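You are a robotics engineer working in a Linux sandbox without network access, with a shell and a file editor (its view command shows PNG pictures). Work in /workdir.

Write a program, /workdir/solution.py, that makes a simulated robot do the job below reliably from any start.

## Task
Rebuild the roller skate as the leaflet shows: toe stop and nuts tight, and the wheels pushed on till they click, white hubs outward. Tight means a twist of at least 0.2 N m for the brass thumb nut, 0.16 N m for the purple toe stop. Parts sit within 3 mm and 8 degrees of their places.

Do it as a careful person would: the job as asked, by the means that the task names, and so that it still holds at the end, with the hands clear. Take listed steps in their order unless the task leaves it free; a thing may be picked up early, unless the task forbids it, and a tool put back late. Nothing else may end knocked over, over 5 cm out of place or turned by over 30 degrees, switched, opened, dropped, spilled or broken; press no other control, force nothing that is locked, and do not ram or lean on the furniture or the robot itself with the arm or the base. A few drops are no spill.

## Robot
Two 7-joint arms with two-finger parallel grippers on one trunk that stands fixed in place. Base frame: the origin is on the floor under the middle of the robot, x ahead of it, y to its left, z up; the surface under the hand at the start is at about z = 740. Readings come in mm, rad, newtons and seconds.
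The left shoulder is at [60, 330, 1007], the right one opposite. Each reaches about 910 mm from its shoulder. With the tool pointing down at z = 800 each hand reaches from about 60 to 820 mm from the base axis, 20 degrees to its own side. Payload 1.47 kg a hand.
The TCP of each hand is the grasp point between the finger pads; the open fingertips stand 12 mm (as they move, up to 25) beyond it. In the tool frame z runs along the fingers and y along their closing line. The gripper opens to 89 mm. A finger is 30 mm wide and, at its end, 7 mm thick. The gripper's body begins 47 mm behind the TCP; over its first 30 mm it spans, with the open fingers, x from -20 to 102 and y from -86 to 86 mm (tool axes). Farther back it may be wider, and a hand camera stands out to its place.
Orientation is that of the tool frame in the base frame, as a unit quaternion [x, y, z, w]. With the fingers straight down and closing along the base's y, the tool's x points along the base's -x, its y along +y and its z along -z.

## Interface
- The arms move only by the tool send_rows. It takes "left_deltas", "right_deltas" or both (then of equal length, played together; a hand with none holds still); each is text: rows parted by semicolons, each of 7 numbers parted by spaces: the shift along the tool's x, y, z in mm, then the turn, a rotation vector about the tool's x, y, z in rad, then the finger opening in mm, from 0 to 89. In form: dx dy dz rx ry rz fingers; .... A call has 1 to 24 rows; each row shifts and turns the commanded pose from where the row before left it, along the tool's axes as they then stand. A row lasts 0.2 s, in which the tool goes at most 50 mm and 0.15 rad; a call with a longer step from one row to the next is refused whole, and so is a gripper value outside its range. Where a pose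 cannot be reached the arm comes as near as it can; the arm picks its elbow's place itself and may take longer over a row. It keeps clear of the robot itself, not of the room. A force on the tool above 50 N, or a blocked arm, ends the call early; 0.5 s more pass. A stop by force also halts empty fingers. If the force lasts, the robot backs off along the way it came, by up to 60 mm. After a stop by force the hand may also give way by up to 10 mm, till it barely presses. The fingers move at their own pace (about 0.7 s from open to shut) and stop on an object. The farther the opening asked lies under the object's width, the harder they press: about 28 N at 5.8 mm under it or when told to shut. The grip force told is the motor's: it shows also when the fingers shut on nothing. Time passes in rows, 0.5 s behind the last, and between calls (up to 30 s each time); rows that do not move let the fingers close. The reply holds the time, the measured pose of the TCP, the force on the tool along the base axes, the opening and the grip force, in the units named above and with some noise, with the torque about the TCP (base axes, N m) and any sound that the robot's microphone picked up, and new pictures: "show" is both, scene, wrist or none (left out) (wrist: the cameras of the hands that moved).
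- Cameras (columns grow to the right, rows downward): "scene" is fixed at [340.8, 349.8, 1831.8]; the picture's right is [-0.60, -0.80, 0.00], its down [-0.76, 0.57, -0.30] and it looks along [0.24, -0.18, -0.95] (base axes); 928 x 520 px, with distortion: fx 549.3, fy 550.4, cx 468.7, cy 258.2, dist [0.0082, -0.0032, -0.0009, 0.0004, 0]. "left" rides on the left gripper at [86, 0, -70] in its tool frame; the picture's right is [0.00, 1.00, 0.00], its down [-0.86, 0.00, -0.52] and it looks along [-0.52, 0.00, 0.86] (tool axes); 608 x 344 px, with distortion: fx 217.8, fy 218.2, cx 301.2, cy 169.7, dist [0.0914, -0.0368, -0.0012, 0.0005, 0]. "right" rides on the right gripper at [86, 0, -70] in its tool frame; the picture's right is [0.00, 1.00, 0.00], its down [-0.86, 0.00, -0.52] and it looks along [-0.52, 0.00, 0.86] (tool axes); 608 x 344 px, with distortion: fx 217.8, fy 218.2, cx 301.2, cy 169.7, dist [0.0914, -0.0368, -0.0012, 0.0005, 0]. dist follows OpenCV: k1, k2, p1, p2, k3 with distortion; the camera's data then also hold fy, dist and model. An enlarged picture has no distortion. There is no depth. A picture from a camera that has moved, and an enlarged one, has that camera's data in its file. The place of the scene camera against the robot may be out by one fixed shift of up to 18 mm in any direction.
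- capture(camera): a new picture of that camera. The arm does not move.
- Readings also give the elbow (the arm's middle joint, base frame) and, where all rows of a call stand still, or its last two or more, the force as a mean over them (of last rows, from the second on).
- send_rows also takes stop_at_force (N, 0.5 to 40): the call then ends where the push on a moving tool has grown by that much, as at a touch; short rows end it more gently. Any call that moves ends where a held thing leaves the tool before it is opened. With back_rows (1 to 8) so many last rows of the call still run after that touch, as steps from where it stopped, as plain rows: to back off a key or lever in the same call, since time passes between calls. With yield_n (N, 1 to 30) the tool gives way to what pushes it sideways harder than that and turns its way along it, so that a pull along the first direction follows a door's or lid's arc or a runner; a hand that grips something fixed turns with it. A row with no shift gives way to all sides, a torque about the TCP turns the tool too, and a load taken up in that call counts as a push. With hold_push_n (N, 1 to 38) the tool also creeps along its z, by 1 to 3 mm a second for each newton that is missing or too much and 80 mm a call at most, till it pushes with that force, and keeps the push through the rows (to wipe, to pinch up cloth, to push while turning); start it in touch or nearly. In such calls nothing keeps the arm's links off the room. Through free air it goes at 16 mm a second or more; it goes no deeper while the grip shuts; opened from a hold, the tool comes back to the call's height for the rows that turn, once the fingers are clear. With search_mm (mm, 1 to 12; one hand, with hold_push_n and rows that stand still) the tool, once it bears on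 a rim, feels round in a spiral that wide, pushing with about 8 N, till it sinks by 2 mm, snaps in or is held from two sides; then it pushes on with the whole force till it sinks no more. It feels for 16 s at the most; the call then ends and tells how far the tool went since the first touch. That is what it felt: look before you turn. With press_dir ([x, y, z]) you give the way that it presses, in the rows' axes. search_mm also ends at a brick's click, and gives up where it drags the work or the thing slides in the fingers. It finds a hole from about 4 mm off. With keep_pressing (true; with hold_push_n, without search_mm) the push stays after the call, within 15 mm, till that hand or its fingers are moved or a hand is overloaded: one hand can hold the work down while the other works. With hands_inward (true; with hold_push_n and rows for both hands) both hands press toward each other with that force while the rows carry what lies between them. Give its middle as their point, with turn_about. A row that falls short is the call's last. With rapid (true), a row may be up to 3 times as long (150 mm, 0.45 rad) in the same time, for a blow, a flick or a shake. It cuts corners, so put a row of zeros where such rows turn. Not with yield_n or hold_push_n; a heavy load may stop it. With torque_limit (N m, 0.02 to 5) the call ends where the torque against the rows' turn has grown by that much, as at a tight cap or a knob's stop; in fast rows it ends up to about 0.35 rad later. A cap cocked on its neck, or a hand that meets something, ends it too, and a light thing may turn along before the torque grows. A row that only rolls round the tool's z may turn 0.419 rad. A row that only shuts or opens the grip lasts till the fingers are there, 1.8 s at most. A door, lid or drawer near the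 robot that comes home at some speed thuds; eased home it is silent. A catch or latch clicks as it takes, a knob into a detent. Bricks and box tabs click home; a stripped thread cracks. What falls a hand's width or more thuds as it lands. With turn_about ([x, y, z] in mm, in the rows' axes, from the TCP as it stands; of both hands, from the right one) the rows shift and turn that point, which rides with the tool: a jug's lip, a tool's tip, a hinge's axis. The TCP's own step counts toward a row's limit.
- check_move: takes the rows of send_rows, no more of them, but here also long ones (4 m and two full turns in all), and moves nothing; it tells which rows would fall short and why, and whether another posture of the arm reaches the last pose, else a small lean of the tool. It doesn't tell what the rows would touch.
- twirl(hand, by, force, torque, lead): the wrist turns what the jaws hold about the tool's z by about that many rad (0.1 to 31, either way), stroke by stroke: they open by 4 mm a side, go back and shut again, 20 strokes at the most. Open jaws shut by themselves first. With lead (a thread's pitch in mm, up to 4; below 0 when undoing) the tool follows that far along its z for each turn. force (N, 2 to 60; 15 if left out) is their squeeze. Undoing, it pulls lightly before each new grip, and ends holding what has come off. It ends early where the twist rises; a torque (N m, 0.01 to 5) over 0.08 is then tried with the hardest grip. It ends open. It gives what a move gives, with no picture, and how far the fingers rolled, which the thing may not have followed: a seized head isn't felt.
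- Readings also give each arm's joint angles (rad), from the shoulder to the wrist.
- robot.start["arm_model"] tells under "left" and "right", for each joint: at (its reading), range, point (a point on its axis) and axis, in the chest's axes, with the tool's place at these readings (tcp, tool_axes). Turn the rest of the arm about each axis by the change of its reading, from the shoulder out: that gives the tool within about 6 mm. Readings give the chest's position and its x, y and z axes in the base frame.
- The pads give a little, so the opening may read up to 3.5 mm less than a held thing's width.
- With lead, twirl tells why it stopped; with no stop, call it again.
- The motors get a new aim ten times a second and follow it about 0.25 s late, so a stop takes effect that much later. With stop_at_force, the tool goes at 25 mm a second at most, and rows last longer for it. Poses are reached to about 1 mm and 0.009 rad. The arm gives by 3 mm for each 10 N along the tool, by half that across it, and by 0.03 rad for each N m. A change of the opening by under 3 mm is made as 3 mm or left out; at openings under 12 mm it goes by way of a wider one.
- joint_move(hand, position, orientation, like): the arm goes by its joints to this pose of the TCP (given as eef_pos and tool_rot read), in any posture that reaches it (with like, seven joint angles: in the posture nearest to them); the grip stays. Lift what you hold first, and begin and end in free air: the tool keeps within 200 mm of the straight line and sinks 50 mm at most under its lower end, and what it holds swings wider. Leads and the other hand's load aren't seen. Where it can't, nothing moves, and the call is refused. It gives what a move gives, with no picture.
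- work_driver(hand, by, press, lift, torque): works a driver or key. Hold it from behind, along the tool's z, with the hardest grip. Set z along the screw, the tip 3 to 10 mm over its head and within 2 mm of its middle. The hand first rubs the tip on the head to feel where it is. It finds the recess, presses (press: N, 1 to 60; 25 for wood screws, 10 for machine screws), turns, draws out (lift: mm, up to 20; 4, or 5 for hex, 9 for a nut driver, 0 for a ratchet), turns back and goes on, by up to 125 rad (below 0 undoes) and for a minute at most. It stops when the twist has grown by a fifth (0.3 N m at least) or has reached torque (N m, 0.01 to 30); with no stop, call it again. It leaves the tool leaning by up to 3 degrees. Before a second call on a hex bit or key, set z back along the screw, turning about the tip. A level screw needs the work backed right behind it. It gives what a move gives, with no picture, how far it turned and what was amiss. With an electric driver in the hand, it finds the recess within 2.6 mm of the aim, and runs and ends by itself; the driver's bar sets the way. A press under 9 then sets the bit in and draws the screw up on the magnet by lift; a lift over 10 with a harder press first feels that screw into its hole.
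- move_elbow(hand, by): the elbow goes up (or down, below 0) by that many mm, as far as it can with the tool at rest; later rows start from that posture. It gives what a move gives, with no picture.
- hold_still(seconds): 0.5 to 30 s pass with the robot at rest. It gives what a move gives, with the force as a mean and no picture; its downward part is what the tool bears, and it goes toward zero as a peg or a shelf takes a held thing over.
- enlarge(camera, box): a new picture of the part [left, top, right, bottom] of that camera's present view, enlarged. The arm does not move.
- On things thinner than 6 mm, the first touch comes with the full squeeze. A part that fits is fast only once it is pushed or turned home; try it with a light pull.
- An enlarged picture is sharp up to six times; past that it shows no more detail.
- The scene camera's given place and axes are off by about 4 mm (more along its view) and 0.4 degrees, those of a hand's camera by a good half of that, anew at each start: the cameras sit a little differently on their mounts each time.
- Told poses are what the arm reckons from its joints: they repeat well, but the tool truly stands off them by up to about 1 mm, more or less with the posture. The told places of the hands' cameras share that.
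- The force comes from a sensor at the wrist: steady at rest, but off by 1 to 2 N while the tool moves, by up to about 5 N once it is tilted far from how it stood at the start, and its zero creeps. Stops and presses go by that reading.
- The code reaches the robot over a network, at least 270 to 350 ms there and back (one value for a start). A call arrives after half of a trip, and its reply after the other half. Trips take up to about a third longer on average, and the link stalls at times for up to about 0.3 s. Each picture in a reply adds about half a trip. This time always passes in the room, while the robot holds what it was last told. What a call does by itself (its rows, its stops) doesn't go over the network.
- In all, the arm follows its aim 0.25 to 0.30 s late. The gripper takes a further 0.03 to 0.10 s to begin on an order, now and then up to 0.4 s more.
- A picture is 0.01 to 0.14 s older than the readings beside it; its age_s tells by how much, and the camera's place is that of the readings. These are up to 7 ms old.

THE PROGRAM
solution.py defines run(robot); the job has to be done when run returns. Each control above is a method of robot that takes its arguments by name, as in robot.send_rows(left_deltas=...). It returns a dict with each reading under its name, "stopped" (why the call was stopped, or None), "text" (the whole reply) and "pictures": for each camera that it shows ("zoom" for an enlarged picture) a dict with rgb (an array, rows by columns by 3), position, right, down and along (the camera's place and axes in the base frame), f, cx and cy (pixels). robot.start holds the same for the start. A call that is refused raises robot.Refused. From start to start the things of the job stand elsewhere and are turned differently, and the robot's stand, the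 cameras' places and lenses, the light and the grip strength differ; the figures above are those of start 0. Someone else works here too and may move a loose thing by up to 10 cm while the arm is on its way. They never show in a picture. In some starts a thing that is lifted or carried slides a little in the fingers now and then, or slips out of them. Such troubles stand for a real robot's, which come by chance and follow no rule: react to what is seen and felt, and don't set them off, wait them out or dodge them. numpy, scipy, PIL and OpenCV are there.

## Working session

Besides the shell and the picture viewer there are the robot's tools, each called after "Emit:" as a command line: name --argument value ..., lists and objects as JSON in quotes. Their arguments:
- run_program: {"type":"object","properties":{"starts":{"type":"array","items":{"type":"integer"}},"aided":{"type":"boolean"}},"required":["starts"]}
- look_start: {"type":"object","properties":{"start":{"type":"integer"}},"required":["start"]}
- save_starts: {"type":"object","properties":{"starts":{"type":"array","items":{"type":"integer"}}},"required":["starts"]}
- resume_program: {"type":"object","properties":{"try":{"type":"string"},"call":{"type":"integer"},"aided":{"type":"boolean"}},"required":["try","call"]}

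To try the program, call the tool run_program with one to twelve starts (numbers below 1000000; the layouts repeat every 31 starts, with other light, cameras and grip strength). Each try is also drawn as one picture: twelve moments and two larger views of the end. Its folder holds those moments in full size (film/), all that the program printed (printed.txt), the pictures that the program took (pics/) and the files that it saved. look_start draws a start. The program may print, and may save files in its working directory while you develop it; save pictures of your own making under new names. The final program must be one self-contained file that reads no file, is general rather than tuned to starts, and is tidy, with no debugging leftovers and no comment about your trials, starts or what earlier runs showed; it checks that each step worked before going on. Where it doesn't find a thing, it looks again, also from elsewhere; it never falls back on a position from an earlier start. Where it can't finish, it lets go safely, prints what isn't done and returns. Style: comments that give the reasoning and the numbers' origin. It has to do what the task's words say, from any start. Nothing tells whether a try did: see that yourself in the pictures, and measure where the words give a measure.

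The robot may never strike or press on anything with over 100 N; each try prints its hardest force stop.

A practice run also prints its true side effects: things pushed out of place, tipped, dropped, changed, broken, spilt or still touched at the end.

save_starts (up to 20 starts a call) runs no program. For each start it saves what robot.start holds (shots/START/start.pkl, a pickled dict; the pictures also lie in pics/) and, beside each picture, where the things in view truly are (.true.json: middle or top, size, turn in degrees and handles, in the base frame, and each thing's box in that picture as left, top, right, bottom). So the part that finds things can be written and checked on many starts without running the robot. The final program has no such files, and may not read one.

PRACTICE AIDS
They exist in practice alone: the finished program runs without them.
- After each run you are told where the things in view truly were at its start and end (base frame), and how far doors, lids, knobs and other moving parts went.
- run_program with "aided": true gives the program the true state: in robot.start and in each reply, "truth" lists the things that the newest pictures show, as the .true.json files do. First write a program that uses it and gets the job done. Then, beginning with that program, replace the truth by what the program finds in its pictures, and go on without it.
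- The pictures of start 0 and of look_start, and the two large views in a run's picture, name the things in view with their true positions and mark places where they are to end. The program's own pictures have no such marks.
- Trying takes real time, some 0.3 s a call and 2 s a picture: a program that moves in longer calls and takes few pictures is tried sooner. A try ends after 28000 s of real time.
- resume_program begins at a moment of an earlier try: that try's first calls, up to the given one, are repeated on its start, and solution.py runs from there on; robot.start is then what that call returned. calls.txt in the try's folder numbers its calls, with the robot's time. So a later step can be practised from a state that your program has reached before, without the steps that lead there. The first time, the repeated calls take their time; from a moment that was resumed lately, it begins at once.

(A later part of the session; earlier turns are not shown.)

```bash
cd /workdir/dev; cat head.py geo.py models.py
```

```text
"""Rebuilds the roller skate in the leaflet's order: toe stop, washers, orange cushions, trucks, blue cushions,
washers, thumb nuts, wheels.

Things are measured by fitting the edges of simple models to the hand cameras' pictures. Each part is looked at
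again just before it is gripped, is sighted together with its pin, slid on by feel, and checked in a picture once the
hand has let go. Threads are tightened against the wrist's torque reading; wheels are pushed till they click.
A part that has been moved or has slipped out is searched for, and turned over if it lies the wrong way.
"""
import collections
import contextlib
import functools
import itertools
import math
import operator

import cv2
import numpy as np
from scipy.optimize import linear_sum_assignment
from scipy.spatial import cKDTree
from scipy.spatial.transform import Rotation

X, Y, Z = np.eye(3)
rad = math.radians
first = operator.itemgetter(0)
FIXED = 1e-4  # the leeway of a shift or turn that a fit must leave alone
LEANING = (3, 3, 3, 0.2, 0.2, 0.2)  # and the leeways of a part that may lie anyhow


# ---------------------------------------------------------------- geometry
# A pose is a 4 x 4 matrix; lengths are mm, angles rad.

def unit(v):
    v = np.asarray(v, float)
    return v / np.maximum(np.linalg.norm(v, axis=-1, keepdims=True), 1e-9)


def spin(rotvec):
    return cv2.Rodrigues(np.asarray(rotvec, float))[0]


def rotvec_of(R):
    return Rotation.from_matrix(R).as_rotvec()


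def pose(p=(0, 0, 0), R=None):
    T = np.eye(4)
    T[:3, 3] = p
    if R is not None:
        T[:3, :3] = R
    return T


def inverse(T):
    return pose(-T[:3, :3].T @ T[:3, 3], T[:3, :3].T)


def apply(T, points):
    return np.asarray(points, float) @ T[:3, :3].T + T[:3, 3]


def shifted(T, by):
    return pose(T[:3, 3] + by, T[:3, :3])


def turned(T, rotvec, about):
    """The pose T after a turn about an axis through the point `about`."""
    R = spin(rotvec)
    return pose(about + R @ (T[:3, 3] - about), R @ T[:3, :3])


def frame(axis):
    """Some rotation whose z is `axis`."""
    z = unit(axis)
    y = unit(np.cross(z, X if abs(z[0]) < 0.9 else -Z))
    return np.c_[np.cross(y, z), y, z]


def bearing(v):
    return math.atan2(v[1], v[0])


def wrap(angle):
    return (angle + math.pi) % (2 * math.pi) - math.pi


class Solid:
    """A box, or a cylinder along its own z, by its pose and half sizes.

    A cylinder may have a `bore` of some radius, or a `taper` by which it narrows downward (mm a mm).
    Both count in pictures, not for distances. `drawn` tells whether it shows edges: True, False or 'outline'.
    """

    def __init__(self, T, half, is_round, drawn=True, taper=0.0, bore=0.0):
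        self.T, self.half, self.is_round = T, np.array(half, float), is_round
        self.drawn, self.taper, self.bore = drawn, taper, bore

    def moved(self, T):
        return Solid(T @ self.T, self.half, self.is_round, self.drawn, self.taper, self.bore)

    def radius(self, z):
        return self.half[0] - self.taper * (self.half[2] - z)

    def local(self, points):
        return (points - self.T[:3, 3]) @ self.T[:3, :3]

    def distance(self, points):
        q = np.abs(self.local(points))
        if self.is_round:
            q = np.stack([np.hypot(q[..., 0], q[..., 1]), q[..., 2]], -1) - self.half[1:]
        else:
            q = q - self.half
        return np.linalg.norm(np.maximum(q, 0), axis=-1) + np.minimum(q.max(-1), 0)

    def hides(self, eye, points):
        """Which points it hides; it is shrunk a little so as not to hide its own outline."""
        o, d, half = self.local(eye), self.local(points) - self.local(eye), self.half - 0.15
        d[np.abs(d) < 1e-9] = 1e-9
        a, b = (-half - o) / d, (half - o) / d
        enter, leave = np.minimum(a, b).max(1), np.maximum(a, b).min(1)
        if self.is_round:
            dd = d[:, 0] ** 2 + d[:, 1] ** 2
            mid = -(d[:, :2] @ o[:2]) / dd
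            chord = np.sqrt(np.maximum(mid ** 2 - (o[:2] @ o[:2] - half[0] ** 2) / dd, 0))
            enter, leave = np.maximum(enter, mid - chord), np.minimum(leave, mid + chord)
        hit = (enter < leave) & (enter < 1) & (leave > 0)
        if self.taper or self.bore:
            x, y, z = (o + np.linspace(enter, np.minimum(leave, 1), 9 if self.taper else 2)[..., None] * d).T
            out = np.hypot(x, y)
            hit &= (out < self.radius(z) - 0.15 if self.taper else out > self.bore + 0.15).any(1)
        return hit

    def edges(self, eye, step):
        """Its rims and outline as seen from `eye`: a list of (points, tangents)."""
        c, R, h = self.T[:3, 3], self.T[:3, :3], self.half
        if self.is_round:
            ends = [(c + z * R[:, 2], self.radius(z)) for z in (-h[2], h[2])]
            found = [circle(end, R, radius, step) for end, radius in ends]
            e = self.local(eye)
            if self.drawn == 'outline':  # a rounded rim shows only where the surface turns away
                points, tangents = found[int(e[2] > 0)]
                away = (np.cross(tangents, R[:, 2]) * (eye - points)).sum(1) < 0
                found[int(e[2] > 0)] = points[away], tangents[away]
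            cosine = self.radius(e[2]) / max(math.hypot(e[0], e[1]), 1e-9)
            if abs(cosine) < 0.95:
                for a in (bearing(e) - math.acos(cosine), bearing(e) + math.acos(cosine)):
                    out = R[:, 0] * math.cos(a) + R[:, 1] * math.sin(a)
                    found.append(line(*(end + radius * out for end, radius in ends), step))
            return found
        arms = (R * h).T
        return [line(mid - arms[i], mid + arms[i], step) for i in range(3)
                for mid in (c + s * arms[i - 1] + t * arms[i - 2] for s in (-1, 1) for t in (-1, 1))]


def rod(radius, start, end, drawn=True):
    start, end = np.array(start, float), np.array(end, float)
    return Solid(pose((start + end) / 2, frame(end - start)),
                 [radius, radius, np.linalg.norm(end - start) / 2], True, drawn)


def post(radius, z0, z1, x=0.0, y=0.0, drawn=True, **options):
    return Solid(pose((x, y, (z0 + z1) / 2)), [radius, radius, (z1 - z0) / 2], True, drawn, **options)


def box(xs, ys, zs, drawn=True):
    spans = np.array([xs, ys, zs], float)
    return Solid(pose(spans.mean(1)), np.abs(spans[:, 1] - spans[:, 0]) / 2, False, drawn)


def circle(centre, R, radius, step):
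    a = np.linspace(0, 2 * math.pi, max(12, int(2 * math.pi * radius / step)), endpoint=False)[:, None]
    return (centre + radius * (np.cos(a) * R[:, 0] + np.sin(a) * R[:, 1]),
            np.cos(a) * R[:, 1] - np.sin(a) * R[:, 0])


def line(a, b, step):
    n = max(1, int(np.linalg.norm(b - a) / step))
    return a + (np.arange(n)[:, None] + 0.5) / n * (b - a), np.tile(unit(b - a), (n, 1))


def skin(solids, step):
    """Points spread over the surfaces of solids, their edges included."""
    points = []
    for s in solids:
        axes = [np.linspace(-h, h, max(2, math.ceil(2 * h / step) + 1)) for h in s.half]
        grid = np.stack(np.meshgrid(*axes), -1).reshape(-1, 3)
        grid = grid[(np.abs(grid) > s.half - 1e-6).any(1)]
        if s.is_round:  # squeeze the square section into a round one
            grid[:, :2] = unit(grid[:, :2]) * np.abs(grid[:, :2]).max(1, keepdims=True)
        points.append(apply(s.T, grid))
    return np.concatenate(points)


class Shape:
    """A thing's solids, and level circles (x, y, z, radius) on them: holes, hubs, chamfers."""

    def __init__(self, solids, circles=()):
        self.solids, self.circles = list(solids), list(circles)

    def placed(self, T):
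        return [s.moved(T) for s in self.solids]

    def edges(self, T, eye, step, screens=()):
        """Points and tangents of the edges that `eye` sees with the thing at T, past the solids `screens`."""
        solids = self.placed(T)
        found = [e for s in solids if s.drawn for e in s.edges(eye, step)]
        found += [circle(apply(T, c[:3]), T[:3, :3], c[3], step) for c in self.circles]
        points, tangents = (np.concatenate(part) for part in zip(*found))
        seen = np.ones(len(points), bool)
        for s in solids + list(screens):
            seen &= ~s.hides(eye, points)
        return points[seen], tangents[seen]


# ---------------------------------------------------------------- pictures

def camera_of(picture):
    """The told pose of a picture's camera: x to the right, y down, z along the view."""
    return pose(picture['position'], spin(rotvec_of(np.c_[picture['right'], picture['down'], picture['along']])))


class View:
    """A picture with its camera; `screens` are solids known to stand in it (the fingers)."""

    def __init__(self, picture, camera=None, screens=()):
        camera = camera_of(picture) if camera is None else camera
        self.rgb, self.eye, self.axes = np.asarray(picture['rgb']), camera[:3, 3], camera[:3, :3].T
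        self.f = np.array([picture['f'], picture.get('fy', picture['f'])])
        self.centre = np.array([picture['cx'], picture['cy']])
        self.dist = np.array(picture.get('dist', np.zeros(5)), float)
        self.size = np.array(self.rgb.shape[1::-1])
        self.screens = list(screens)

    def project(self, points):
        v = (np.asarray(points, float) - self.eye) @ self.axes.T
        depth = np.maximum(v[..., 2], 1.0)
        x, y = v[..., 0] / depth, v[..., 1] / depth
        k1, k2, p1, p2, _ = self.dist
        r2 = np.minimum(x * x + y * y, 3.0)  # the lens model folds back beyond the picture's corners
        k = 1 + k1 * r2 + k2 * r2 * r2
        u = np.stack([x * k + 2 * p1 * x * y + p2 * (r2 + 2 * x * x),
                      y * k + 2 * p2 * x * y + p1 * (r2 + 2 * y * y)], -1)
        return u * self.f + self.centre

    def inside(self, uv, margin=1):
        return ((uv >= margin) & (uv <= self.size - 1 - margin)).all(-1)

    def ray(self, uv):
        aim = (np.asarray(uv, float) - self.centre) / self.f
        v = aim.copy()
        for _ in range(12):  # undo the distortion by iteration
            d = np.concatenate([v, np.ones(v.shape[:-1] + (1,))], -1) @ self.axes
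            v = v + aim - (self.project(self.eye + 100 * d) - self.centre) / self.f
        return unit(d)

    def on_level(self, uv, z):
        d = self.ray(uv)
        return self.eye + d * (z - self.eye[2]) / np.minimum(d[..., 2:], -1e-3)

    def pixel_size(self, point):
        return max((point - self.eye) @ self.axes[2], 20.0) / self.f[0]

    def slopes(self):
        """Each colour's slope along columns and rows, in units of the picture's own grain."""
        image = cv2.GaussianBlur(np.log(self.rgb.astype(np.float32) + 30), (0, 0), 0.9)
        gx, gy = cv2.Sobel(image, -1, 1, 0), cv2.Sobel(image, -1, 0, 1)
        grain = np.float32(np.clip(np.percentile(np.sqrt((gx ** 2 + gy ** 2).sum(2)), 35), 0.03, 0.09))
        return gx / grain, gy / grain

    def directions(self):
        """The direction of the edge at each pixel, as a vector at twice its angle: an edge has no front or back."""
        gx, gy = self.slopes
        xx, yy, xy = (gx * gx).sum(2), (gy * gy).sum(2), (gx * gy).sum(2)
        return cv2.GaussianBlur(np.dstack([xx - yy, 2 * xy]) / (xx + yy + 4)[..., None], (0, 0), 1.2)

    def outline(self, shape, T, screens=(), spacing=3.0):
        """The shape's visible edges: their points in space and in the picture, and their normals there."""
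        step = spacing * self.pixel_size(T[:3, 3])
        points, tangents = shape.edges(T, self.eye, step, self.screens + list(screens))
        uv = self.project(points)
        along = unit(self.project(points + 0.05 * tangents) - uv)
        return points, uv, np.c_[-along[:, 1], along[:, 0]]

    def edge_peaks(self, uv, normals, reach):
        """Where edges cross each normal within `reach` pixels, and how clear they are (0 to 1)."""
        offsets = np.arange(-reach - 1, reach + 1.1, 0.5)
        at = (uv[:, None] + offsets[:, None] * normals[:, None]).astype(np.float32)
        gx, gy = (cv2.remap(g, at[..., 0], at[..., 1], cv2.INTER_LINEAR) for g in self.slopes)
        nx, ny = normals[:, 0, None, None], normals[:, 1, None, None]
        across = np.linalg.norm(gx * nx + gy * ny, axis=2)
        lengthwise = np.linalg.norm(gx * ny - gy * nx, axis=2)
        before, here, after = across[:, :-4], across[:, 2:-2], across[:, 4:]
        peak = (here >= across[:, 1:-3]) & (here > across[:, 3:-1])
        between = np.clip((after - before) / np.maximum(2 * (2 * here - before - after), 1e-6), -0.5, 0.5)
        excess = np.maximum(here - 1.5 * lengthwise[:, 2:-2] - 0.7, 0)
        return offsets[2:-2] + between, peak * excess / (excess + 1.5)


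def edge_misfits(view, shape, T, screens, reach):
    """For each edge point of the shape, the likeliest edge of the picture within `reach` pixels.

    Returns the points, their normals, the edges' offsets, how clear they are, and each point's share:
    points that fall together in the picture count as one, so that no pose gains by lining up its rims.
    """
    points, uv, normals = view.outline(shape, T, screens)
    keep = view.inside(uv, 3)
    points, uv, normals = points[keep], uv[keep], normals[keep]
    if not len(points):
        return points, normals, np.zeros(0), np.zeros(0), np.zeros(0)
    offsets, clear = view.edge_peaks(uv, normals, math.ceil(reach))
    weights = clear * np.exp(-2 * (offsets / reach) ** 2)
    best = np.arange(len(uv)), weights.argmax(1)
    shares = 1 / cKDTree(uv).query_ball_point(uv, 2.4, return_length=True)
    return points, normals, offsets[best], weights[best], shares


def fit(shape, guess, views, leeway, screens=(), pull=8.0, axes=None):
    """Pulls the shape's edges onto those of the pictures and returns its pose.

    leeway: how far the guess may be off, as three shifts and three turns along `axes` (else the base's).
    pull: from how many pixels away an edge draws at first.
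    """
    basis = np.kron(np.eye(2), np.eye(3) if axes is None else axes)
    stiffness = basis @ np.diag(1 / np.square(leeway)) @ basis.T
    T = guess
    for reach in np.r_[np.geomspace(pull, 2.5, 6), 2.5, 2.5]:
        lhs = stiffness.copy()
        rhs = -stiffness @ np.r_[T[:3, 3] - guess[:3, 3], rotvec_of(T[:3, :3] @ guess[:3, :3].T)]
        for view in views:
            points, normals, offsets, weights, shares = edge_misfits(view, shape, T, screens, reach)
            uv = view.project(points)
            push = np.stack([((view.project(points + 0.01 * a) - uv) * normals).sum(1) / 0.01 for a in (X, Y, Z)], 1)
            J = np.c_[push, np.cross(points - T[:3, 3], push)]
            weights = weights * shares / 8  # neighbouring points share their errors
            lhs += J.T @ (J * weights[:, None])
            rhs += J.T @ (weights * offsets)
        step = np.linalg.solve(lhs, rhs)
        T = shifted(turned(T, step[3:], T[:3, 3]), step[:3])
    return T


def best_fit(shape, guesses, views, leeway, screens=(), **options):
< truncated lines 344-385 >
...count=1, wanted=lambda T: True, across=Z, **options):
    """The best fit among the `wanted` poses that searches in the first view turn up, as (support, pose)."""
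    found = [f for G in guesses for f in search(shape, G, views[0], reach, across=across, count=count)]
    likeliest = itertools.islice((T for _, T in sorted(found, key=lambda f: -f[0]) if wanted(T)), 12)
    # A thing's outline changes with its place in the picture, so search once more from close by.
    guesses = [G for T in likeliest for _, G in search(shape, T, views[0], 6, across=across)]
    return best_fit(shape, guesses, views, leeway, **options)


# ---------------------------------------------------------------- the kit
# Sizes are those of the kit's parts, measured with the hand cameras.

TABLE_Z = 740.0     # the task's height of the top; every grip and fit measures its own heights
PLATE_HEIGHT = 160.0
BOARD_THICKNESS = 10.0

# Skate frame: the middle of the plate's top between the kingpins, x toward the heel, z up.
KINGPIN_X = {'front': -42.0, 'rear': 42.0}
SEAT_TOP, KINGPIN_TOP = 8.0, 58.0
STUD_X, BOSS_TOP, STUD_TOP = -111.0, 14.0, 26.0


def skate_shape():
    solids = [box((-121, 103), (-19.6, 19.6), (-3, 0)),
              post(10.7, 0, BOSS_TOP - 0.4, STUD_X), post(4, BOSS_TOP, STUD_TOP - 1.3, STUD_X),
              post(3, BOSS_TOP, STUD_TOP, STUD_X, drawn=False),
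              # sole, boot and stand matter only as things to keep clear of
              post(44, -45, -4, -88, drawn=False), box((-88, 122), (-46, 46), (-45, -4), False),
              box((-108, 0), (-34, 34), (-62, -45), False), box((-50, 0), (-38, 38), (-95, -45), False),
              box((0, 122), (-47, 47), (-PLATE_HEIGHT, -45), False)]
    circles = [(STUD_X, 0, STUD_TOP, 3.0)]
    for x in KINGPIN_X.values():
        cup = x + math.copysign(36, x)
        solids += [post(12.2, 0, SEAT_TOP - 0.5, x), post(4.55, SEAT_TOP, 46, x),
                   post(4.87, 46, KINGPIN_TOP - 1.3, x), post(4, 46, KINGPIN_TOP, x, drawn=False),
                   post(8, 0, 13.8, cup)]
        circles += [(x, 0, KINGPIN_TOP, 4.0), (cup, 0, 13.8, 5.7)]
    return Shape(solids, circles)


SKATE = skate_shape()


class Kind:
    """One sort of part. `width` is what the fingers span.

    `ups` are the directions in its own frame that can point up as it lies on a level top.
    """

    def __init__(self, name, shape, width, height, colour, ups=(Z, X)):
        self.name, self.shape, self.width, self.height = name, shape, width, height
        self.colour, self.ups, self.two_sided = colour, unit(ups), len(ups) > 2
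        self.skin = skin(shape.solids, 6)
        self.middle = self.skin.mean(0)
        self.radius = np.linalg.norm(self.skin - self.middle, axis=1).max()

    def lying(self, up, at, yaw=0.0):
        """Its pose with its middle over the point `at` and its lowest point as high as that."""
        R = spin(yaw * Z) @ frame(up).T
        return pose(at - R @ self.middle * (1, 1, 0) - (self.skin @ up).min() * Z, R)

    def lies(self, at):
        """All its poses at rest there, close enough together that one of them fits."""
        yaws = np.radians(np.arange(0, 360, 6))
        return [self.lying(up, at, yaw) for up in self.ups
                for yaw in (yaws if self is TRUCK or abs(up[2]) < 1 else [0])]

    def tumbles(self, T):
        """Poses in the place of T that it can take when it leans on something; a truck keeps its axle's bearing."""
        rolls = np.radians(np.arange(0, 360, 30))
        if self is not TRUCK:
            return [pose(T[:3, 3], spin(yaw * Z) @ spin(rad(tilt) * Y))
                    for yaw in rolls for tilt in range(15, 180 if self is TOE_STOP else 90, 20)]
        return [pose(apply(T, AXLE) - R @ AXLE, R) for end in (-1, 1) for pitch in (-0.4, 0, 0.4) for roll in rolls
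                for R in [spin((bearing(T[:3, 1]) + end * math.pi / 2) * Z) @ spin(pitch * X) @ spin(roll * Y)]]


def ring(name, height, radius, flat, chamfer, colour, drawn=True, ups=(Z, X)):
    """`flat` is the radius of its faces; over the height `chamfer` it widens from there to the full radius."""
    end, bore = height / 2, 5.33
    shape = Shape([post(radius, chamfer - end, end - chamfer, drawn=drawn, bore=bore),
                   post(flat, -end, end, drawn=False, bore=bore)],
                  [(0, 0, z, r) for z in (-end, end) for r in (bore, flat)])
    return Kind(name, shape, 2 * radius, height, colour, ups)


# Round parts have their origin in the middle and z along the hole: up on the skate, or outward for a wheel.
WASHER = ring('steel washer', 5.0, 13.4, 12.7, 0.75, 'steel')
ORANGE = ring('orange cushion', 12.0, 12.4, 11.95, 0.8, 'warm', 'outline')
BLUE = ring('blue cushion', 11.0, 12.35, 11.95, 0.9, 'blue', 'outline')
NUT = ring('brass thumb nut', 11.0, 13.0, 12.8, 0.6, 'warm', 'outline', (Z, X, -Z))
TOE_STOP = Kind('toe stop', Shape([post(19, -4, 12.6), post(15.8, 0, 15.5, drawn=False),  # rubber, chamfer, cone
                                   post(19, -15.5, -4, taper=0.7)],
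                                  [(0, 0, 15.5, 15.8), (0, 0, -15.5, 5.0)]),
                38.0, 31.0, 'purple', (Z, X, -Z))
WHEEL = Kind('wheel', Shape([post(26.85, -11.8, 11.8, drawn='outline'),  # tread, then the rounded sides
                             post(25.1, -15, 15, drawn=False)],
                            [(0, 0, z, r) for z in (-15, 15) for r in (25.1, 17)]  # the sides' rims, hubs and bore
                            + [(0, 0, -15, 5.4), (0, 0, 15, 4.1)]),
             54.0, 30.0, 'pink', (Z, X, -Z))

# Truck frame: the middle of its ring, x toward the pivot, y along the axle.
AXLE_X, AXLE_Z, TUBE_END, AXLE_END = 24.0, 12.0, 35.5, 63.3
AXLE, WHEEL_SEAT = np.array([AXLE_X, 0, AXLE_Z]), 36.0
TRUCK = Kind('truck', Shape([post(14.58, -3, 3, bore=5.45),
                             rod(6.9, (AXLE_X, -TUBE_END, AXLE_Z), (AXLE_X, TUBE_END, AXLE_Z)),
                             rod(3.8, (AXLE_X, -AXLE_END, AXLE_Z), (AXLE_X, AXLE_END, AXLE_Z)),
                             box((28, 41), (-11.2, 11.2), (-2, 14)),  # block, link to the ring, pivot
                             box((12, 30), (-8, 8), (-3, 3), False),
                             post(3.6, -22, 0, 36, drawn='outline')], [(0, 0, s, 5.45) for s in (-3, 3)]),
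             14.0, 6.0, 'steel',
             # upright on its stand; off that it rests on pivot, ring and one axle end, on its block, or upside down
             (Z, (0.39, 0.43, 0.81), (0.39, -0.43, 0.81), -X, (0.38, 0, -0.92)))


def board_layout(side):
    """The parts on a board and the board itself, from its top under the blue cushion, x away from the wheels.

    side: +1 where the nut lies toward +y, -1 for the mirror image. Washers and the truck stand on raised pegs.
    """
    parts = [(kind, pose((0, side * y, z))) for kind, y, z in
             ((WASHER, -110, 10.5), (ORANGE, -55, 6), (BLUE, 0, 5.5), (WASHER, 55, 10.5), (NUT, 113, 5.5))]
    parts.append((TRUCK, pose((-117, side * 68, 27.2))))
    parts += [(WHEEL, pose((-105, side * y, 30), frame(side * Y))) for y in (-113, -45)]
    solids = [box((-148, 38.5), (side * -143, side * 153), (-BOARD_THICKNESS, 0))]
    pegs = ((7, 8, 0, -110), (4, 17, 0, -110), (4, 12, 0, -55), (4, 12, 0, 0), (7, 8, 0, 55), (4, 17, 0, 55),
            (11, 24, -117, 68), (4, 35, -117, 68))
    solids += [post(radius, 0, top, x, side * y, drawn=False) for radius, top, x, y in pegs]
    solids += [box((x - 2.5, x + 2.5), (side * y - 21, side * y + 21), (0, 6), False)  # the wheels' rails
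               for x in (-120, -90) for y in (-113, -45)]
    return parts, Shape(solids)


# ---------------------------------------------------------------- the hand
# Tool frame. The figures are the task's, with the outline filled in from pictures of the hand.

OPEN = 89.0


def fingertip(gap):
    """How far the fingertips stand beyond the TCP: they swing on 55 mm links, from 12 mm (open) to 25."""
    return math.sqrt(55 ** 2 - (gap / 2 - 9) ** 2) - 30


def finger_solids(gap, pad=0.0):
    g, tip = gap / 2, fingertip(gap)
    return [box((-half - pad, half + pad), (s * (g + y0 - pad), s * (g + y1 + pad)), (tip + z0, tip + z1 + pad))
            for s in (-1, 1) for half, y0, y1, z0, z1 in
            ((15, 0, 7.5, -38, 0), (15, 5, 14, -42, -12), (12, 2, 25, -57, -36), (10, 10, 52, -100, -52))]


HAND_BODY = [box((-20, 20), (-45, 45), (-77, -47)), box((-32, 32), (-50, 50), (-135, -77)),
             post(44, -290, -135), box((-62, -30), (-18, 18), (-118, -72)),
             box((72, 103), (-15, 15), (-98, -64)), rod(7, (30, 0, -120), (86, 0, -80))]


def pads_shape(gap):
    """The fingertips as the hand's own camera sees them: a rubber pad on a plate."""
    g, tip = gap / 2, fingertip(gap)
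    return Shape([box((-15, 15), (s * (g + y0), s * (g + y1)), (tip - 70, tip + z1))
                  for s in (-1, 1) for y0, y1, z1 in ((0, 2, -1.0), (2.2, 7.6, -0.15))])


# ---------------------------------------------------------------- finding things

# Hue from and to (degrees), saturation from and to, brightness from and to.
COLOURS = {'pink': (325, 363, 0.45, 1, 0.15, 1), 'purple': (268, 322, 0.3, 1, 0.1, 1),
           'blue': (195, 250, 0.3, 1, 0.1, 1), 'orange': (12, 30, 0.7, 1, 0.25, 1),
           'wood': (26, 46, 0.4, 0.85, 0.2, 1), 'steel': (0, 360, 0, 0.55, 0.1, 1),
           'warm': (5, 70, 0.25, 1, 0.1, 1)}  # orange and brass as they look in any light; their sizes differ


def has_colour(rgb, name):
    hsv = cv2.cvtColor(np.atleast_2d(rgb).reshape(1, -1, 3).astype(np.float32) / 255, cv2.COLOR_RGB2HSV)
    h, s, v = hsv[0].T
    h0, h1, s0, s1, v0, v1 = COLOURS[name]
    return (((h - h0) % 360 <= h1 - h0) & (s >= s0) & (s <= s1) & (v >= v0) & (v <= v1)).reshape(np.shape(rgb)[:-1])


def colours_at(view, points):
    """The picture's colours where these points are; black outside it."""
    uv = view.project(points).astype(np.float32)
    flat = uv.reshape(-1, uv.shape[-2], 2) if uv.ndim > 2 else uv[None]
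    return cv2.remap(view.rgb, flat[..., 0], flat[..., 1], cv2.INTER_LINEAR).reshape(uv.shape[:-1] + (3,))


def blobs(view, colour, z, least, most):
    """Patches of a colour whose area at the height z lies between the two (mm²): their middles at that height."""
    mask = cv2.morphologyEx(has_colour(view.rgb, colour).astype(np.uint8), cv2.MORPH_CLOSE, np.ones((3, 3)))
    _, _, stats, middles = cv2.connectedComponentsWithStats(mask)
    found = [(stat[cv2.CC_STAT_AREA], view.on_level(uv, z)) for stat, uv in zip(stats[1:], middles[1:]) if stat[4] > 4]
    found = [(area * view.pixel_size(p) ** 2, p) for area, p in found if np.hypot(*p[:2]) < 1150]
    return [p for area, p in sorted(found, key=lambda f: -f[0]) if least < area < most]


def spot_boards(view):
    """Boards in a picture as (score, pose, side): from each blue patch, the turn that puts the rest in place."""
    z = TABLE_Z + BOARD_THICKNESS
    yaws = np.radians(np.arange(0, 360, 2))
    turns = Rotation.from_rotvec(yaws[:, None] * Z).as_matrix()
    patch = np.array([(x, y, 0) for x in (-8, 0, 8) for y in (-8, 0, 8)])
    signs = [('pink', patch + (-105, -113, 35)), ('pink', patch + (-105, -45, 35)), ('orange', patch + (0, -55, 12)),
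             ('wood', np.array([(x, y, 0) for x in (-45, 28) for y in (-125, -60, 20, 85, 140)]))]
    found = []
    for blue in blobs(view, 'blue', z + BLUE.height, 150, 900)[:8]:
        origin = np.r_[blue[:2], z]
        for side in (-1, 1):
            placing = (turns * (1, side, 1)).transpose(0, 2, 1)
            score = np.mean([has_colour(colours_at(view, origin + points @ placing), colour).mean(1)
                             for colour, points in signs], 0)
            score = sum(np.roll(score, k) for k in range(-2, 3)) / 5
            found.append((float(score.max()), pose(origin, turns[score.argmax()]), side))
    return sorted((f for f in found if f[0] > 0.55), key=lambda f: -f[0])


def strangeness(view, kind, point, boards, known):
    """How much each pixel round the point looks like a stray part, from 0 to 1.

    It must have the part's colour, lie on no `known` solid, and differ in tint from the boards, from the table
    and from what is usual round it. Tints are ratios of red, green and blue, which shadows hardly change.
    """
    size = view.pixel_size(point)
    light = np.log(cv2.GaussianBlur(view.rgb, (0, 0), 1).astype(np.float32) + 12)
    tint = np.clip(128 + 100 * (light - light.mean(2, keepdims=True)), 0, 255).astype(np.uint8)
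    usual = [cv2.medianBlur(tint, 2 * min(int(55 / size), 100) + 1)]  # over twice a wheel's width
    for margin in (-20, 20):  # along the boards' edges: on the wood, and on the table
        rim = skin([box((-148 - margin, 38 + margin), (-148 - margin, 148 + margin), (-1, 0))], 12)
        rim = rim[(np.abs(rim[:, 0] + 55) > 92 + margin) | (np.abs(rim[:, 1]) > 147 + margin)]
        uv = view.project(np.concatenate([apply(board, rim) for board in boards]))
        uv = uv[view.inside(uv)].astype(int)
        usual += [np.median(tint[uv[:, 1], uv[:, 0]], 0)] if len(uv) > 10 else []
    unlike = np.min([np.linalg.norm(np.float32(tint) - other, axis=2) for other in usual], 0)
    unlike = np.clip(unlike / 12 - 0.5, 0, 1)  # steel, the faintest, differs by 12 to 30
    strange = np.float32(unlike * has_colour(view.rgb, kind.colour))
    for solid in known + view.screens:
        hull = cv2.convexHull(np.clip(view.project(skin([solid], 10)), -3000, 3000).astype(np.int32))
        cv2.fillConvexPoly(strange, hull, 0)
    return cv2.morphologyEx(strange, cv2.MORPH_OPEN, np.ones((math.ceil(3.5 / size),) * 2))  # edges mix two tints


def suspects(view, strange, kind, point):
    """Up to six strange lumps within 170 mm of the point, at its height; the near ones count for more."""
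    size, lumps = view.pixel_size(point), []
    blurred = cv2.GaussianBlur(strange, (0, 0), 7 / size)
    while blurred.max() > 0.12:
        _, most, _, at = cv2.minMaxLoc(blurred)
        spot = view.on_level(at, point[2])
        lumps.append((np.linalg.norm(spot - point), most, spot))
        cv2.circle(blurred, at, int((kind.radius + 10) / size), 0.0, -1)
    return [spot for away, _, spot in sorted(lumps, key=lambda lump: lump[0] / 300 - lump[1]) if away < 170][:6]


def white_side_out(view, T):
    """A wheel's pose with z toward its white hub, if the camera sees enough of one side to tell."""
    side = math.copysign(1, (view.eye - T[:3, 3]) @ T[:3, 2])
    face = T[:3, 3] + side * WHEEL.height / 2 * T[:3, 2]
    if side * unit(view.eye - face) @ T[:3, 2] < 0.2:
        return T
    hub, tyre = (np.median(colours_at(view, circle(face, T[:3, :3], r, 1)[0]), 0) for r in (12, 21))
    print('  hub', side, round(side * unit(view.eye - face) @ T[:3, 2], 2), hub, tyre)  #D
    is_white = hub[1] > 0.5 * tyre[0]  # a white hub is about as green as the pink beside it is red, a black one a fifth
    return T if is_white == (side > 0) else T @ pose(R=spin(math.pi * X))
```

```bash
cd /workdir/dev; cat arm.py plan.py
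```

```text
# ---------------------------------------------------------------- the arms

OUT_OF_REACH = 'out of reach'  # the reply's words for a row that fell short


class Trouble(Exception):
    """A step that did not work out, but may be tried again."""


class Defeat(Exception):
    """What ends the job."""


class Chain:
    """An arm's joints as robot.start gives them. It works on whole stacks of postures at once."""

    def __init__(self, start, name):
        model = start['arm_model'][name]
        chest = pose(start['chest position'], np.transpose(start['chest axes']))
        self.rest = np.array(model['at'])
        self.low, self.high = np.transpose(model['range'])
        self.points = apply(chest, model['point'])
        self.axes = unit(np.array(model['axis']) @ chest[:3, :3].T)
        self.tool = chest @ pose(model['tcp'], spin(rotvec_of(np.transpose(model['tool_axes']))))
        self.shoulder = self.points[0]
        self.length = np.linalg.norm(self.points[[3, 4]] - self.points[[1, 3]], axis=1).sum()

    def forward(self, q):
        """The tool's poses, and each joint's point and axis."""
        T, points, axes = np.tile(np.eye(4), (len(q), 1, 1)), [], []
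        for point, axis, angles in zip(self.points, self.axes, (q - self.rest).T):
            points.append(T[:, :3, :3] @ point + T[:, :3, 3])
            axes.append(T[:, :3, :3] @ axis)
            link = np.tile(np.eye(4), (len(q), 1, 1))
            link[:, :3, :3] = Rotation.from_rotvec(angles[:, None] * axis).as_matrix()
            link[:, :3, 3] = point - link[:, :3, :3] @ point
            T = T @ link
        return T @ self.tool, np.stack(points, 1), np.stack(axes, 1)

    def solve(self, targets):
        """Elbow-up postures for these tool poses, and by how many mm each misses."""
        out = targets[:, :3, 3] - 200 * targets[:, :3, 2] - self.shoulder
        q = np.tile([0, 0.2, 0, 1.6, 0, 1.0, 0], (len(targets), 1))
        q[:, 0] = np.arctan2(out[:, 1], out[:, 0]) * np.sign(self.axes[0, 2])
        T, _, axes = self.forward(q)
        between = T[:, :3, :3].transpose(0, 2, 1) @ targets[:, :3, :3]
        roll = np.arctan2(between[:, 1, 0] - between[:, 0, 1], between[:, 0, 0] + between[:, 1, 1])
        q[:, 6] = roll * np.sign(axes[0, 6] @ T[0, :3, 2])
        for pull in np.r_[np.full(22, 0.15), np.zeros(8)]:
            T, points, axes = self.forward(q)
            error = np.c_[(targets[:, :3, 3] - T[:, :3, 3]) / 300,
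                          rotvec_of(targets[:, :3, :3] @ T[:, :3, :3].transpose(0, 2, 1))]
            Jt = np.concatenate([np.cross(axes, T[:, None, :3, 3] - points) / 300, axes], 2)
            J = Jt.transpose(0, 2, 1)
            untwist = -pull * q * (0, 0, 1, 0, 1, 0, 0)  # the spare freedom keeps upper arm and forearm untwisted
            rest = error[..., None] - J @ untwist[..., None]
            step = untwist + (Jt @ np.linalg.solve(J @ Jt + 2e-3 * np.eye(6), rest))[..., 0]
            step *= np.minimum(1, 0.4 / np.maximum(np.abs(step).max(1, keepdims=True), 1e-9))
            q = np.clip(q + step, self.low, self.high)
        return q, 300 * np.linalg.norm(error, axis=1)


class Arm:
    """One arm with its gripper and camera. T is the measured pose of the tool, `aim` the commanded one."""

    def __init__(self, robot, name):
        self.robot, self.name = robot, name
        self.chain = Chain(robot.start, name)
        self.clicks = 0
        self.read(robot.start)
        self.aim, self.opening = self.T, OPEN
        self.lens = robot.start['pictures'][name]
        self.mount = self.told_mount = inverse(self.T) @ camera_of(self.lens)

    def read(self, reply):
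        own = {key[len(self.name) + 1:]: value for key, value in reply.items() if key.startswith(self.name)}
        self.T = pose(own['eef_pos'], Rotation.from_quat(own['tool_rot']).as_matrix())
        self.joints, self.gap = np.array(own['joint angles']), own['finger_gap']
        self.force, self.torque = np.array(own['wrist_force']), np.array(own['torque'])
        self.stopped = reply['stopped'] or (OUT_OF_REACH if OUT_OF_REACH in reply['text'] else None)
        self.clicks += any(text.startswith('heard') and ('snap' in text or 'click' in text)
                           for text in reply['text'].splitlines())
        trace(self, reply)  #D

    def send(self, rows, **options):
        text = '; '.join(' '.join(f'{n:.4f}' for n in (*row, self.opening)) for row in rows)
        self.read(self.robot.send_rows(**{f'{self.name}_deltas': text}, **options))

    def move(self, *poses, step=40.0, turn=0.13, rest=True, **options):
        """Commands the tool through these poses in straight lines; returns why it stopped early, if it did."""
        rows, aim = [], self.aim
        for begin, end in zip((aim,) + poses, poses):
            shift, rotvec = end[:3, 3] - begin[:3, 3], rotvec_of(end[:3, :3] @ begin[:3, :3].T)
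            n = max(1, math.ceil(max(np.linalg.norm(shift) / step, np.linalg.norm(rotvec) / turn)))
            for k in range(1, n + 1):
                row = inverse(aim) @ pose(begin[:3, 3] + shift * k / n, spin(rotvec * k / n) @ begin[:3, :3])
                # The robot rounds rows to 0.1 mm; rounding here lets the next row make up for it.
                rows.append(np.r_[row[:3, 3].round(1), rotvec_of(row[:3, :3]).round(4)])
                aim = aim @ pose(rows[-1][:3], spin(rows[-1][3:]))
        if rest and (np.linalg.norm(rows[-1][:3]) > 12 or np.linalg.norm(rows[-1][3:]) > 0.15):
            rows += [np.zeros(6)] * 2  # after a fast row the arm needs 0.9 s to come to rest
        for k in range(0, len(rows), 24):
            self.send(rows[k:k + 24], **options)
            if self.stopped:
                break
        self.aim = self.T if self.stopped else aim
        return self.stopped

    def press(self, direction, rows, **options):
        """Goes along `direction`, at 3 mm a row, till it pushes with 6 N; eases off and returns where it got."""
        free = self.force
        self.send([np.zeros(6)] * rows, hold_push_n=6, press_dir=(direction @ self.T[:3, :3]).tolist(), **options)
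        reached = self.T
        self.ease(free)
        return reached

    def ease(self, free):
        """Gives way till the force reads as it did in free air, so that the hand won't spring when it lets go."""
        for _ in range(5):
            self.aim, load = self.T, self.force - free
            if np.linalg.norm(load) < 2.5:
                return
            self.move(shifted(self.aim, 0.4 * load), rest=False)
        self.aim = self.T

    def swing(self, T):
        """Goes by the joints, which also untwists the arm."""
        like = self.chain.solve(T[None])[0][0]
        try:
            self.read(self.robot.joint_move(hand=self.name, position=T[:3, 3].tolist(), like=like.tolist(),
                                            orientation=Rotation.from_matrix(T[:3, :3]).as_quat().tolist()))
            self.aim = self.T if self.stopped else T
        except self.robot.Refused as refusal:
            print('REFUSED', refusal)  #D
            self.move(T)  # both ends are high up, so the straight way is free too

    def fingers(self, opening):
        self.opening = opening
        self.send([np.zeros(6)])

    def view_from(self, T, picture=None):
        """The hand's camera with the tool at T; without a picture it serves to tell what would be seen."""
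        return View(picture or self.lens, T @ self.mount, [s.moved(T) for s in finger_solids(self.gap, 0.8)])

    def look(self, points=None):
        """A new picture of the hand's camera, enlarged so as just to hold these points if any are given."""
        if points is None:
            picture = self.robot.capture(camera=self.name)['pictures'][self.name]
        else:
            picture = enlarged(self.robot, self.name, self.view_from(self.T), points)
        self.T = camera_of(picture) @ inverse(self.told_mount)  # the arm creeps by up to 1 mm after a move
        return self.view_from(self.T, picture)

    def find_camera(self):
        """The camera sits a few mm off its told place; its own fingertips, which are known, show by how much."""
        self.fingers(44)
        shape, tip = pads_shape(self.gap), fingertip(self.gap)
        view = self.look(apply(self.T, [(x, y, tip + z) for x in (-19, 19) for y in (-35, 35) for z in (-20, 5)]))
        view.screens, along = [], view.axes[2]
        starts = [T for depth in range(-6, 7, 3)
                  for _, T in search(shape, shifted(self.T, depth * along), view, 7, across=along)]
        score, T = best_fit(shape, starts, [view], (3, 3, 3, FIXED, FIXED, FIXED), pull=10)
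        print('calib', self.name, round(score, 2), (self.T[:3, 3] - T[:3, 3]) @ self.T[:3, :3]); save_fit('pads', view, [(shape, T)])  #D
        if score > 0.35:
            self.mount = inverse(T) @ self.T @ self.mount
        return score > 0.35


def enlarged(robot, camera, view, points):
    uv = view.project(points)
    low, high = uv.min(0), uv.max(0)
    half = view.size / 2 * np.clip(((high - low) / view.size).max(), 1 / 6, 1)  # sharp up to six times
    middle = np.clip((low + high) / 2, half, view.size - half)
    corners = np.r_[middle - half, middle + half]
    return robot.enlarge(camera=camera, box=[int(n) for n in corners])['pictures']['zoom']


def around(point, radius):
    """The corners of an octahedron: enough to frame a ball in a picture."""
    return point + radius * np.r_[np.eye(3), -np.eye(3)]


# ---------------------------------------------------------------- grips and places

Grip = collections.namedtuple('Grip', 'cost T width')  # T is the tool's pose in the part's frame


def tilted(azimuth, tilt):
    """Fingers down, then leaning by `tilt` toward the camera's side, which lies along `azimuth`."""
    return spin(azimuth * Z) @ np.diag([1.0, -1, -1]) @ spin(tilt * Y)


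def pinch(cost, R, width, at=(0, 0, 0), past=0.0):
    """A grip with the fingertips some mm `past` the point `at`."""
    return Grip(cost, pose(at + (past - fingertip(width)) * R[:, 2], R), width)


def rim_grips(kind, low):
    """Across a part that lies flat, with the fingers' lowest corner `low` mm over its underside.

    Leaning gives the reach that the far kingpin needs; at about 40 degrees the camera looks straight down.
    """
    return [pinch(((tilt - 38) / 25) ** 2, R, kind.width, (tilt / 7.5 - 6, 0, low - kind.height / 2) + 15 * R[:, 0])
            for tilt in range(0, 51, 10) for R in [tilted(0, rad(tilt))]]


def tread_grips():
    """Across the tread from the white side, so that the push runs through the middle of the pads."""
    return [pinch(((tilt - 55) / 40) ** 2, tilted(0, -rad(tilt)), WHEEL.width, past=18)
            for tilt in (45, 55, 65, 77, 90)]


def axle_grips(leans, rolls, past, out=31.5, width=TRUCK.width):
    """On either end of the truck's tube, where the fingers pass its block and ring. Shallow ones cost more."""
    return [pinch(((lean - 10) / 30) ** 2 + min((roll / 35) ** 2, 2) + 12 / past - 0.75,
                  spin(rad(roll) * Y) @ tilted(-end * math.pi / 2, rad(lean)), width,
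                  AXLE + end * (out + min(abs(lean), 20) * past / 72) * Y, past)
            for end, lean, roll in itertools.product((-1, 1), leans, rolls)]


def all_round_grips(width, azimuth=0.0, past=0.0):
    """Across a ring or cylinder from every side, a little past its axis."""
    return [pinch(3.0, R, width, past=max(past, 5 * abs(R[0, 2])))
            for tilt in range(-180, 180, 10) for R in [tilted(azimuth, rad(tilt))]]


def face_grips(kind):
    """On the flat faces of a round part that lies on its side; the shallow ones get over low things beside it."""
    return [pinch(5 - past / 8, np.c_[side * Y, -side * Z, -X], kind.height, past=past)
            for side in (-1, 1) for past in (3, -5)]


def poke(tilt, lean):
    """The shut fingers with their lowest edge on a point. Leaning sideways, the hand gets best under an overhang."""
    R = tilted(0, rad(tilt)) @ spin(rad(lean) * X)
    return pinch((tilt + abs(lean)) / 30, R, 0.0, R @ (np.sign(R[2].round(3)) * (15, 7.5, 0)))


# A washer stands free on its peg and overhangs its seat, so the fingers may reach below it. The others
# lie on the board and come to lie on something wider. The toe stop's cone ends 11.5 mm up.
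GRIPS = {WASHER: rim_grips(WASHER, -2.5), ORANGE: rim_grips(ORANGE, 2.7), BLUE: rim_grips(BLUE, 2.7),
         NUT: rim_grips(NUT, 2.7), TOE_STOP: rim_grips(TOE_STOP, 12), WHEEL: tread_grips(),
         TRUCK: axle_grips(range(-10, 31, 10), range(-40, 41, 10), 16)}
# For parts that have been moved or dropped: more grips that can fit them, and some that can only shift them.
ROLLS, LEANS = range(-180, 180, 10), range(-30, 46, 15)
MORE_GRIPS = {kind: grips + all_round_grips(kind.width) for kind, grips in GRIPS.items()}
MORE_GRIPS[WASHER] += rim_grips(WASHER, 1.2)
MORE_GRIPS[TRUCK] = axle_grips([0], ROLLS, 3) + axle_grips(LEANS, ROLLS, 8) + axle_grips(LEANS, ROLLS, 14)
ODD_GRIPS = {kind: face_grips(kind) for kind in GRIPS}
# A truck also by its bare axle; by the very tips, where axle or tube lie flat on the top; and by its ring.
ODD_GRIPS[TRUCK] = axle_grips((0, 15), ROLLS, 8, 52.5, 7.6)
ODD_GRIPS[TRUCK] += [grip for end in ((52.5, 7.6), ()) for grip in axle_grips([0], range(-180, 180, 5), 2, *end)]
ODD_GRIPS[TRUCK] += [grip for azimuth in (-20, 0, 20, 160, 180, 200) for grip in all_round_grips(29.2, rad(azimuth), 4)]
FINGERTIPS = [poke(tilt, 0) for tilt in (5, 20, 35, 50)] + [poke(0, lean) for lean in (-48, -40, -30, 30, 40, 48)]
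TURN_STEP = rad(10)
TURNS = [pose(R=spin(k * TURN_STEP * Z)) for k in range(36)]
OVER = pose(R=spin(math.pi * X))
# The twist (N m) is the task's; pitch and length are measured.
Thread = collections.namedtuple('Thread', 'twist pitch length')
THREADS = {NUT: Thread(0.2, 1.5, 8.7), TOE_STOP: Thread(0.16, 1.8, 7.3)}
SPREAD = 20.0   # how much wider than a part the fingers come at it
LET_GO = 11.0   # and how much wider they leave it, where there is less room


def drawn_back(kind, T):
    """The shift that frees open fingers at T, if one of them may lie under the part; else they just rise."""
    return -20 * T[:3, 2] * (kind is TRUCK or abs(T[2, 1]) > 0.3)


def turns_of(kind):
    """The turns about its own axis that leave a part as it was."""
    return TURNS[:1] if kind is TRUCK else TURNS


def ups_within_reach(grip):
    """Directions in a part's frame that can point up while this grip holds it over a top, the most upright first."""
    ups = [spin(rad(angle) * Y)[:, 2] for angle in sorted(range(-165, 181, 15), key=abs)]
    return [up for up in ups if grip.T[:3, 2] @ up < -0.6] or ups


def awkwardness(up):
    """The cost of letting a part go with this direction up; from 30 degrees or less it still settles upright."""
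    return (math.acos(min(up[2], 1)) / rad(15)) ** 2


class Part:
    """T is None while the part is in a hand or missing; it is then looked for from its `last` pose outward."""

    def __init__(self, kind, T):
        self.kind, self.T, self.last, self.slot = kind, T, T, None

    def solids(self):
        return self.kind.shape.placed(self.T)


class Slot:
    """A part's place on its `host` (the skate, or the truck in another slot), and the pin it slides onto.

    T is the seated part's pose on the host; it comes in along its own z and meets the pin `entry` mm before.
    """

    def __init__(self, name, kind, T, entry, host=None):
        self.name, self.kind, self.T, self.entry, self.host = f'{name} {kind.name}'.strip(), kind, T, entry, host
        self.part, self.fitter, self.fast = None, None, False  # fast: felt to be tight, or heard to click
        radius, flat = {TOE_STOP: (4.0, 3.0), WHEEL: (3.8, 3.0)}.get(kind, (4.87, 4.0))
        end = entry - kind.height / 2
        self.pin = Shape([post(radius, end - 11, end - 1.3), post(flat, end - 2, end, drawn=False)],
                         [(0, 0, end, flat)])
        self.pin_end = np.array([0, 0, end])


def leaflet():
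    """The slots in the leaflet's order. Within a step the far one comes first, while the way to it is free."""
    slots = [Slot('', TOE_STOP, pose((STUD_X, 0, BOSS_TOP + TOE_STOP.height / 2)), STUD_TOP - BOSS_TOP)]
    z = SEAT_TOP
    for layer, kind in (('lower ', WASHER), ('', ORANGE), ('', TRUCK), ('', BLUE), ('upper ', WASHER), ('', NUT)):
        for end, yaw in (('rear', 0), ('front', math.pi)):  # both pivots point away from the skate's middle
            slots.append(Slot(layer + end, kind, pose((KINGPIN_X[end], 0, z + kind.height / 2), spin(yaw * Z)),
                              KINGPIN_TOP - z))
        z += kind.height
    for truck in [s for s in slots if s.kind is TRUCK]:
        for side in (1, -1):
            T = pose((AXLE_X, side * (WHEEL_SEAT + WHEEL.height / 2), AXLE_Z), frame(side * Y))
            hand = 'left' if side * truck.T[1, 1] > 0 else 'right'
            slots.append(Slot(f'{truck.name.split()[0]} {hand}', WHEEL, T, AXLE_END - WHEEL_SEAT, truck))
    return slots


@functools.cache
def hand_points(narrow, wide):
    """Points on the hand with its fingers at two openings, and the room that each of them needs.

    Errors are about 1 mm at the fingertips and grow toward the wrist, whose outline is known less well.
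    """
    points = np.concatenate([skin(finger_solids(narrow)[::4], 7), skin(finger_solids(wide)[::4], 7),
                             skin(finger_solids(wide), 16), skin(HAND_BODY, 24)])
    return points, 1 + 0.06 * np.maximum(fingertip(wide) - 15 - points[:, 2], 0)


class Planner:
    """Rates tool poses for one arm among the given solids: the lower the better, inf if impossible."""

    def __init__(self, arm, solids, outward):
        self.arm, self.solids, self.outward = arm, solids, outward
        reach = np.array([np.abs(s.T[:3, :3]) @ s.half for s in solids])
        middles = np.array([s.T[:3, 3] for s in solids])
        self.lows, self.highs = middles - reach, middles + reach

    def strain(self, poses):
        """The cost of reaching each pose, and the elbow's and the wrist's place there."""
        chain = self.arm.chain
        q, miss = chain.solve(poses)
        joints = chain.forward(q)[1]
        spare = chain.length - np.linalg.norm(joints[:, 4] - chain.shoulder, axis=1)
        room = np.minimum(q - chain.low, chain.high - q).min(1)
        # The robot stalls when less than about 10 mm of stretch are left, and may flip a wrist that is straight.
        cost = (30 / np.maximum(spare, 1)) ** 2 + (0.25 / np.maximum(room, 0.01)) ** 2
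        cost += 0.04 / (q[:, 5] ** 2 + 0.03) + 0.2 * (q[:, [2, 4]] ** 2).sum(1)
        return np.where((miss < 1) & (spare > 15) & (room > 0.12), cost, np.inf), joints[:, 3:5]

    def crowding(self, T, limbs, hand, way):
        """The cost of how near the hand comes to things at T, and on the way there (a list of shifts)."""
        local, needs = hand
        points = apply(T, local)
        # What stands behind the kit (the leaflet, leaning back) is not measured: keep out of there if possible.
        beyond = ((points - T[:3, 3]) @ (self.outward - 0.4 * Z)).max()
        radii, needs = np.r_[np.zeros(len(local)), np.full(5, 65)], np.r_[needs, np.full(5, 12)]
        points, ample = np.r_[points, np.linspace(*limbs, 5)], (radii + 4 * needs)[:, None]
        room = 4.0  # in units of the need; more than this counts as ample
        for shift in way:
            # Only points that come near a solid's bounding box are worth measuring.
            lows, highs = points + shift - ample, points + shift + ample
            for k in np.flatnonzero(((self.lows < highs.max(0)) & (self.highs > lows.min(0))).all(1)):
                near = np.flatnonzero(lows[:, 2] < self.highs[k, 2])
                near = near[((lows[near] < self.highs[k]) & (highs[near] > self.lows[k])).all(1)]
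                if len(near):
                    gaps = self.solids[k].distance(points[near] + shift) - radii[near]
                    room = min(room, (gaps / needs[near]).min())
                if room <= 1:
                    return np.inf
        return 3 / room ** 2 + max(0, beyond - 35) / 25

    def room_for(self, points):
        """How far these points are from the nearest solid, if that is under 10 mm."""
        near = ((self.lows < points.max(0) + 10) & (self.highs > points.min(0) - 10)).all(1)
        return min((self.solids[k].distance(points).min() for k in np.flatnonzero(near)), default=10.0)

    def table(self, stands, grips):
        """The tool's poses for each grip on the part in each of its `stands`, with their strains and limbs."""
        poses = np.array(stands)[None] @ np.array([grip.T for grip in grips])[:, None]
        costs, limbs = np.full(poses.shape[:2], np.inf), np.zeros(poses.shape[:2] + (2, 3))
        down = poses[..., 2, 2] < 0.1  # no hand can come from below
        if down.any():
            costs[down], limbs[down] = self.strain(poses[down])
        return zip(grips, poses, costs, limbs)

    def best(self, kind, stands, grips, spread, way, extra=0.0):
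        """For each grip the cheapest stand, as (cost, its index). `way` must be free, and its end in reach."""
        ends, found = self.table([shifted(T, way[-1]) for T in stands], grips), []
        for (grip, poses, costs, limbs), (_, _, end_costs, _) in zip(self.table(stands, grips), ends):
            best, hand = (np.inf, 0), hand_points(grip.width + 6, grip.width + spread)
            costs = costs + 0.3 * end_costs + extra
            for k in costs.argsort():
                if costs[k] + 0.8 >= best[0]:  # crowding adds 0.2 at the least, and seldom under 0.8
                    break
                back = drawn_back(kind, poses[k])
                shifts = [np.zeros(3)] * bool(back.any()) + [back + shift for shift in way]
                best = min(best, (costs[k] + self.crowding(poses[k], limbs[k], hand, shifts), k))
            found.append(best)
        return found

    def widest(self, stands, grips, way):
        """For each grip the longest free arc round a thread, as (cost, its first stand's index, its angle)."""
        found = []
        for grip, poses, costs, limbs in self.table(stands, grips):
            hand, middle, ends = hand_points(grip.width + 6, grip.width + LET_GO), costs.argmin(), []
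            for direction in (1, -1):
                n = -1
                while n < 10:  # 100 degrees either way: the last joint then stays well inside its range
                    k = (middle + direction * (n + 1)) % len(poses)
                    if costs[k] > 1.2 or self.crowding(poses[k], limbs[k], hand, way) > 3:
                        break
                    n += 1
                ends.append(n)
            arc, within = sum(ends) * TURN_STEP, (middle + np.arange(-ends[1], ends[0] + 1)) % len(poses)
            found.append((6 / arc + 4 * costs[within].mean(), within[-1], arc) if arc > 0.8 else (np.inf, 0, 0.0))
        return found
```

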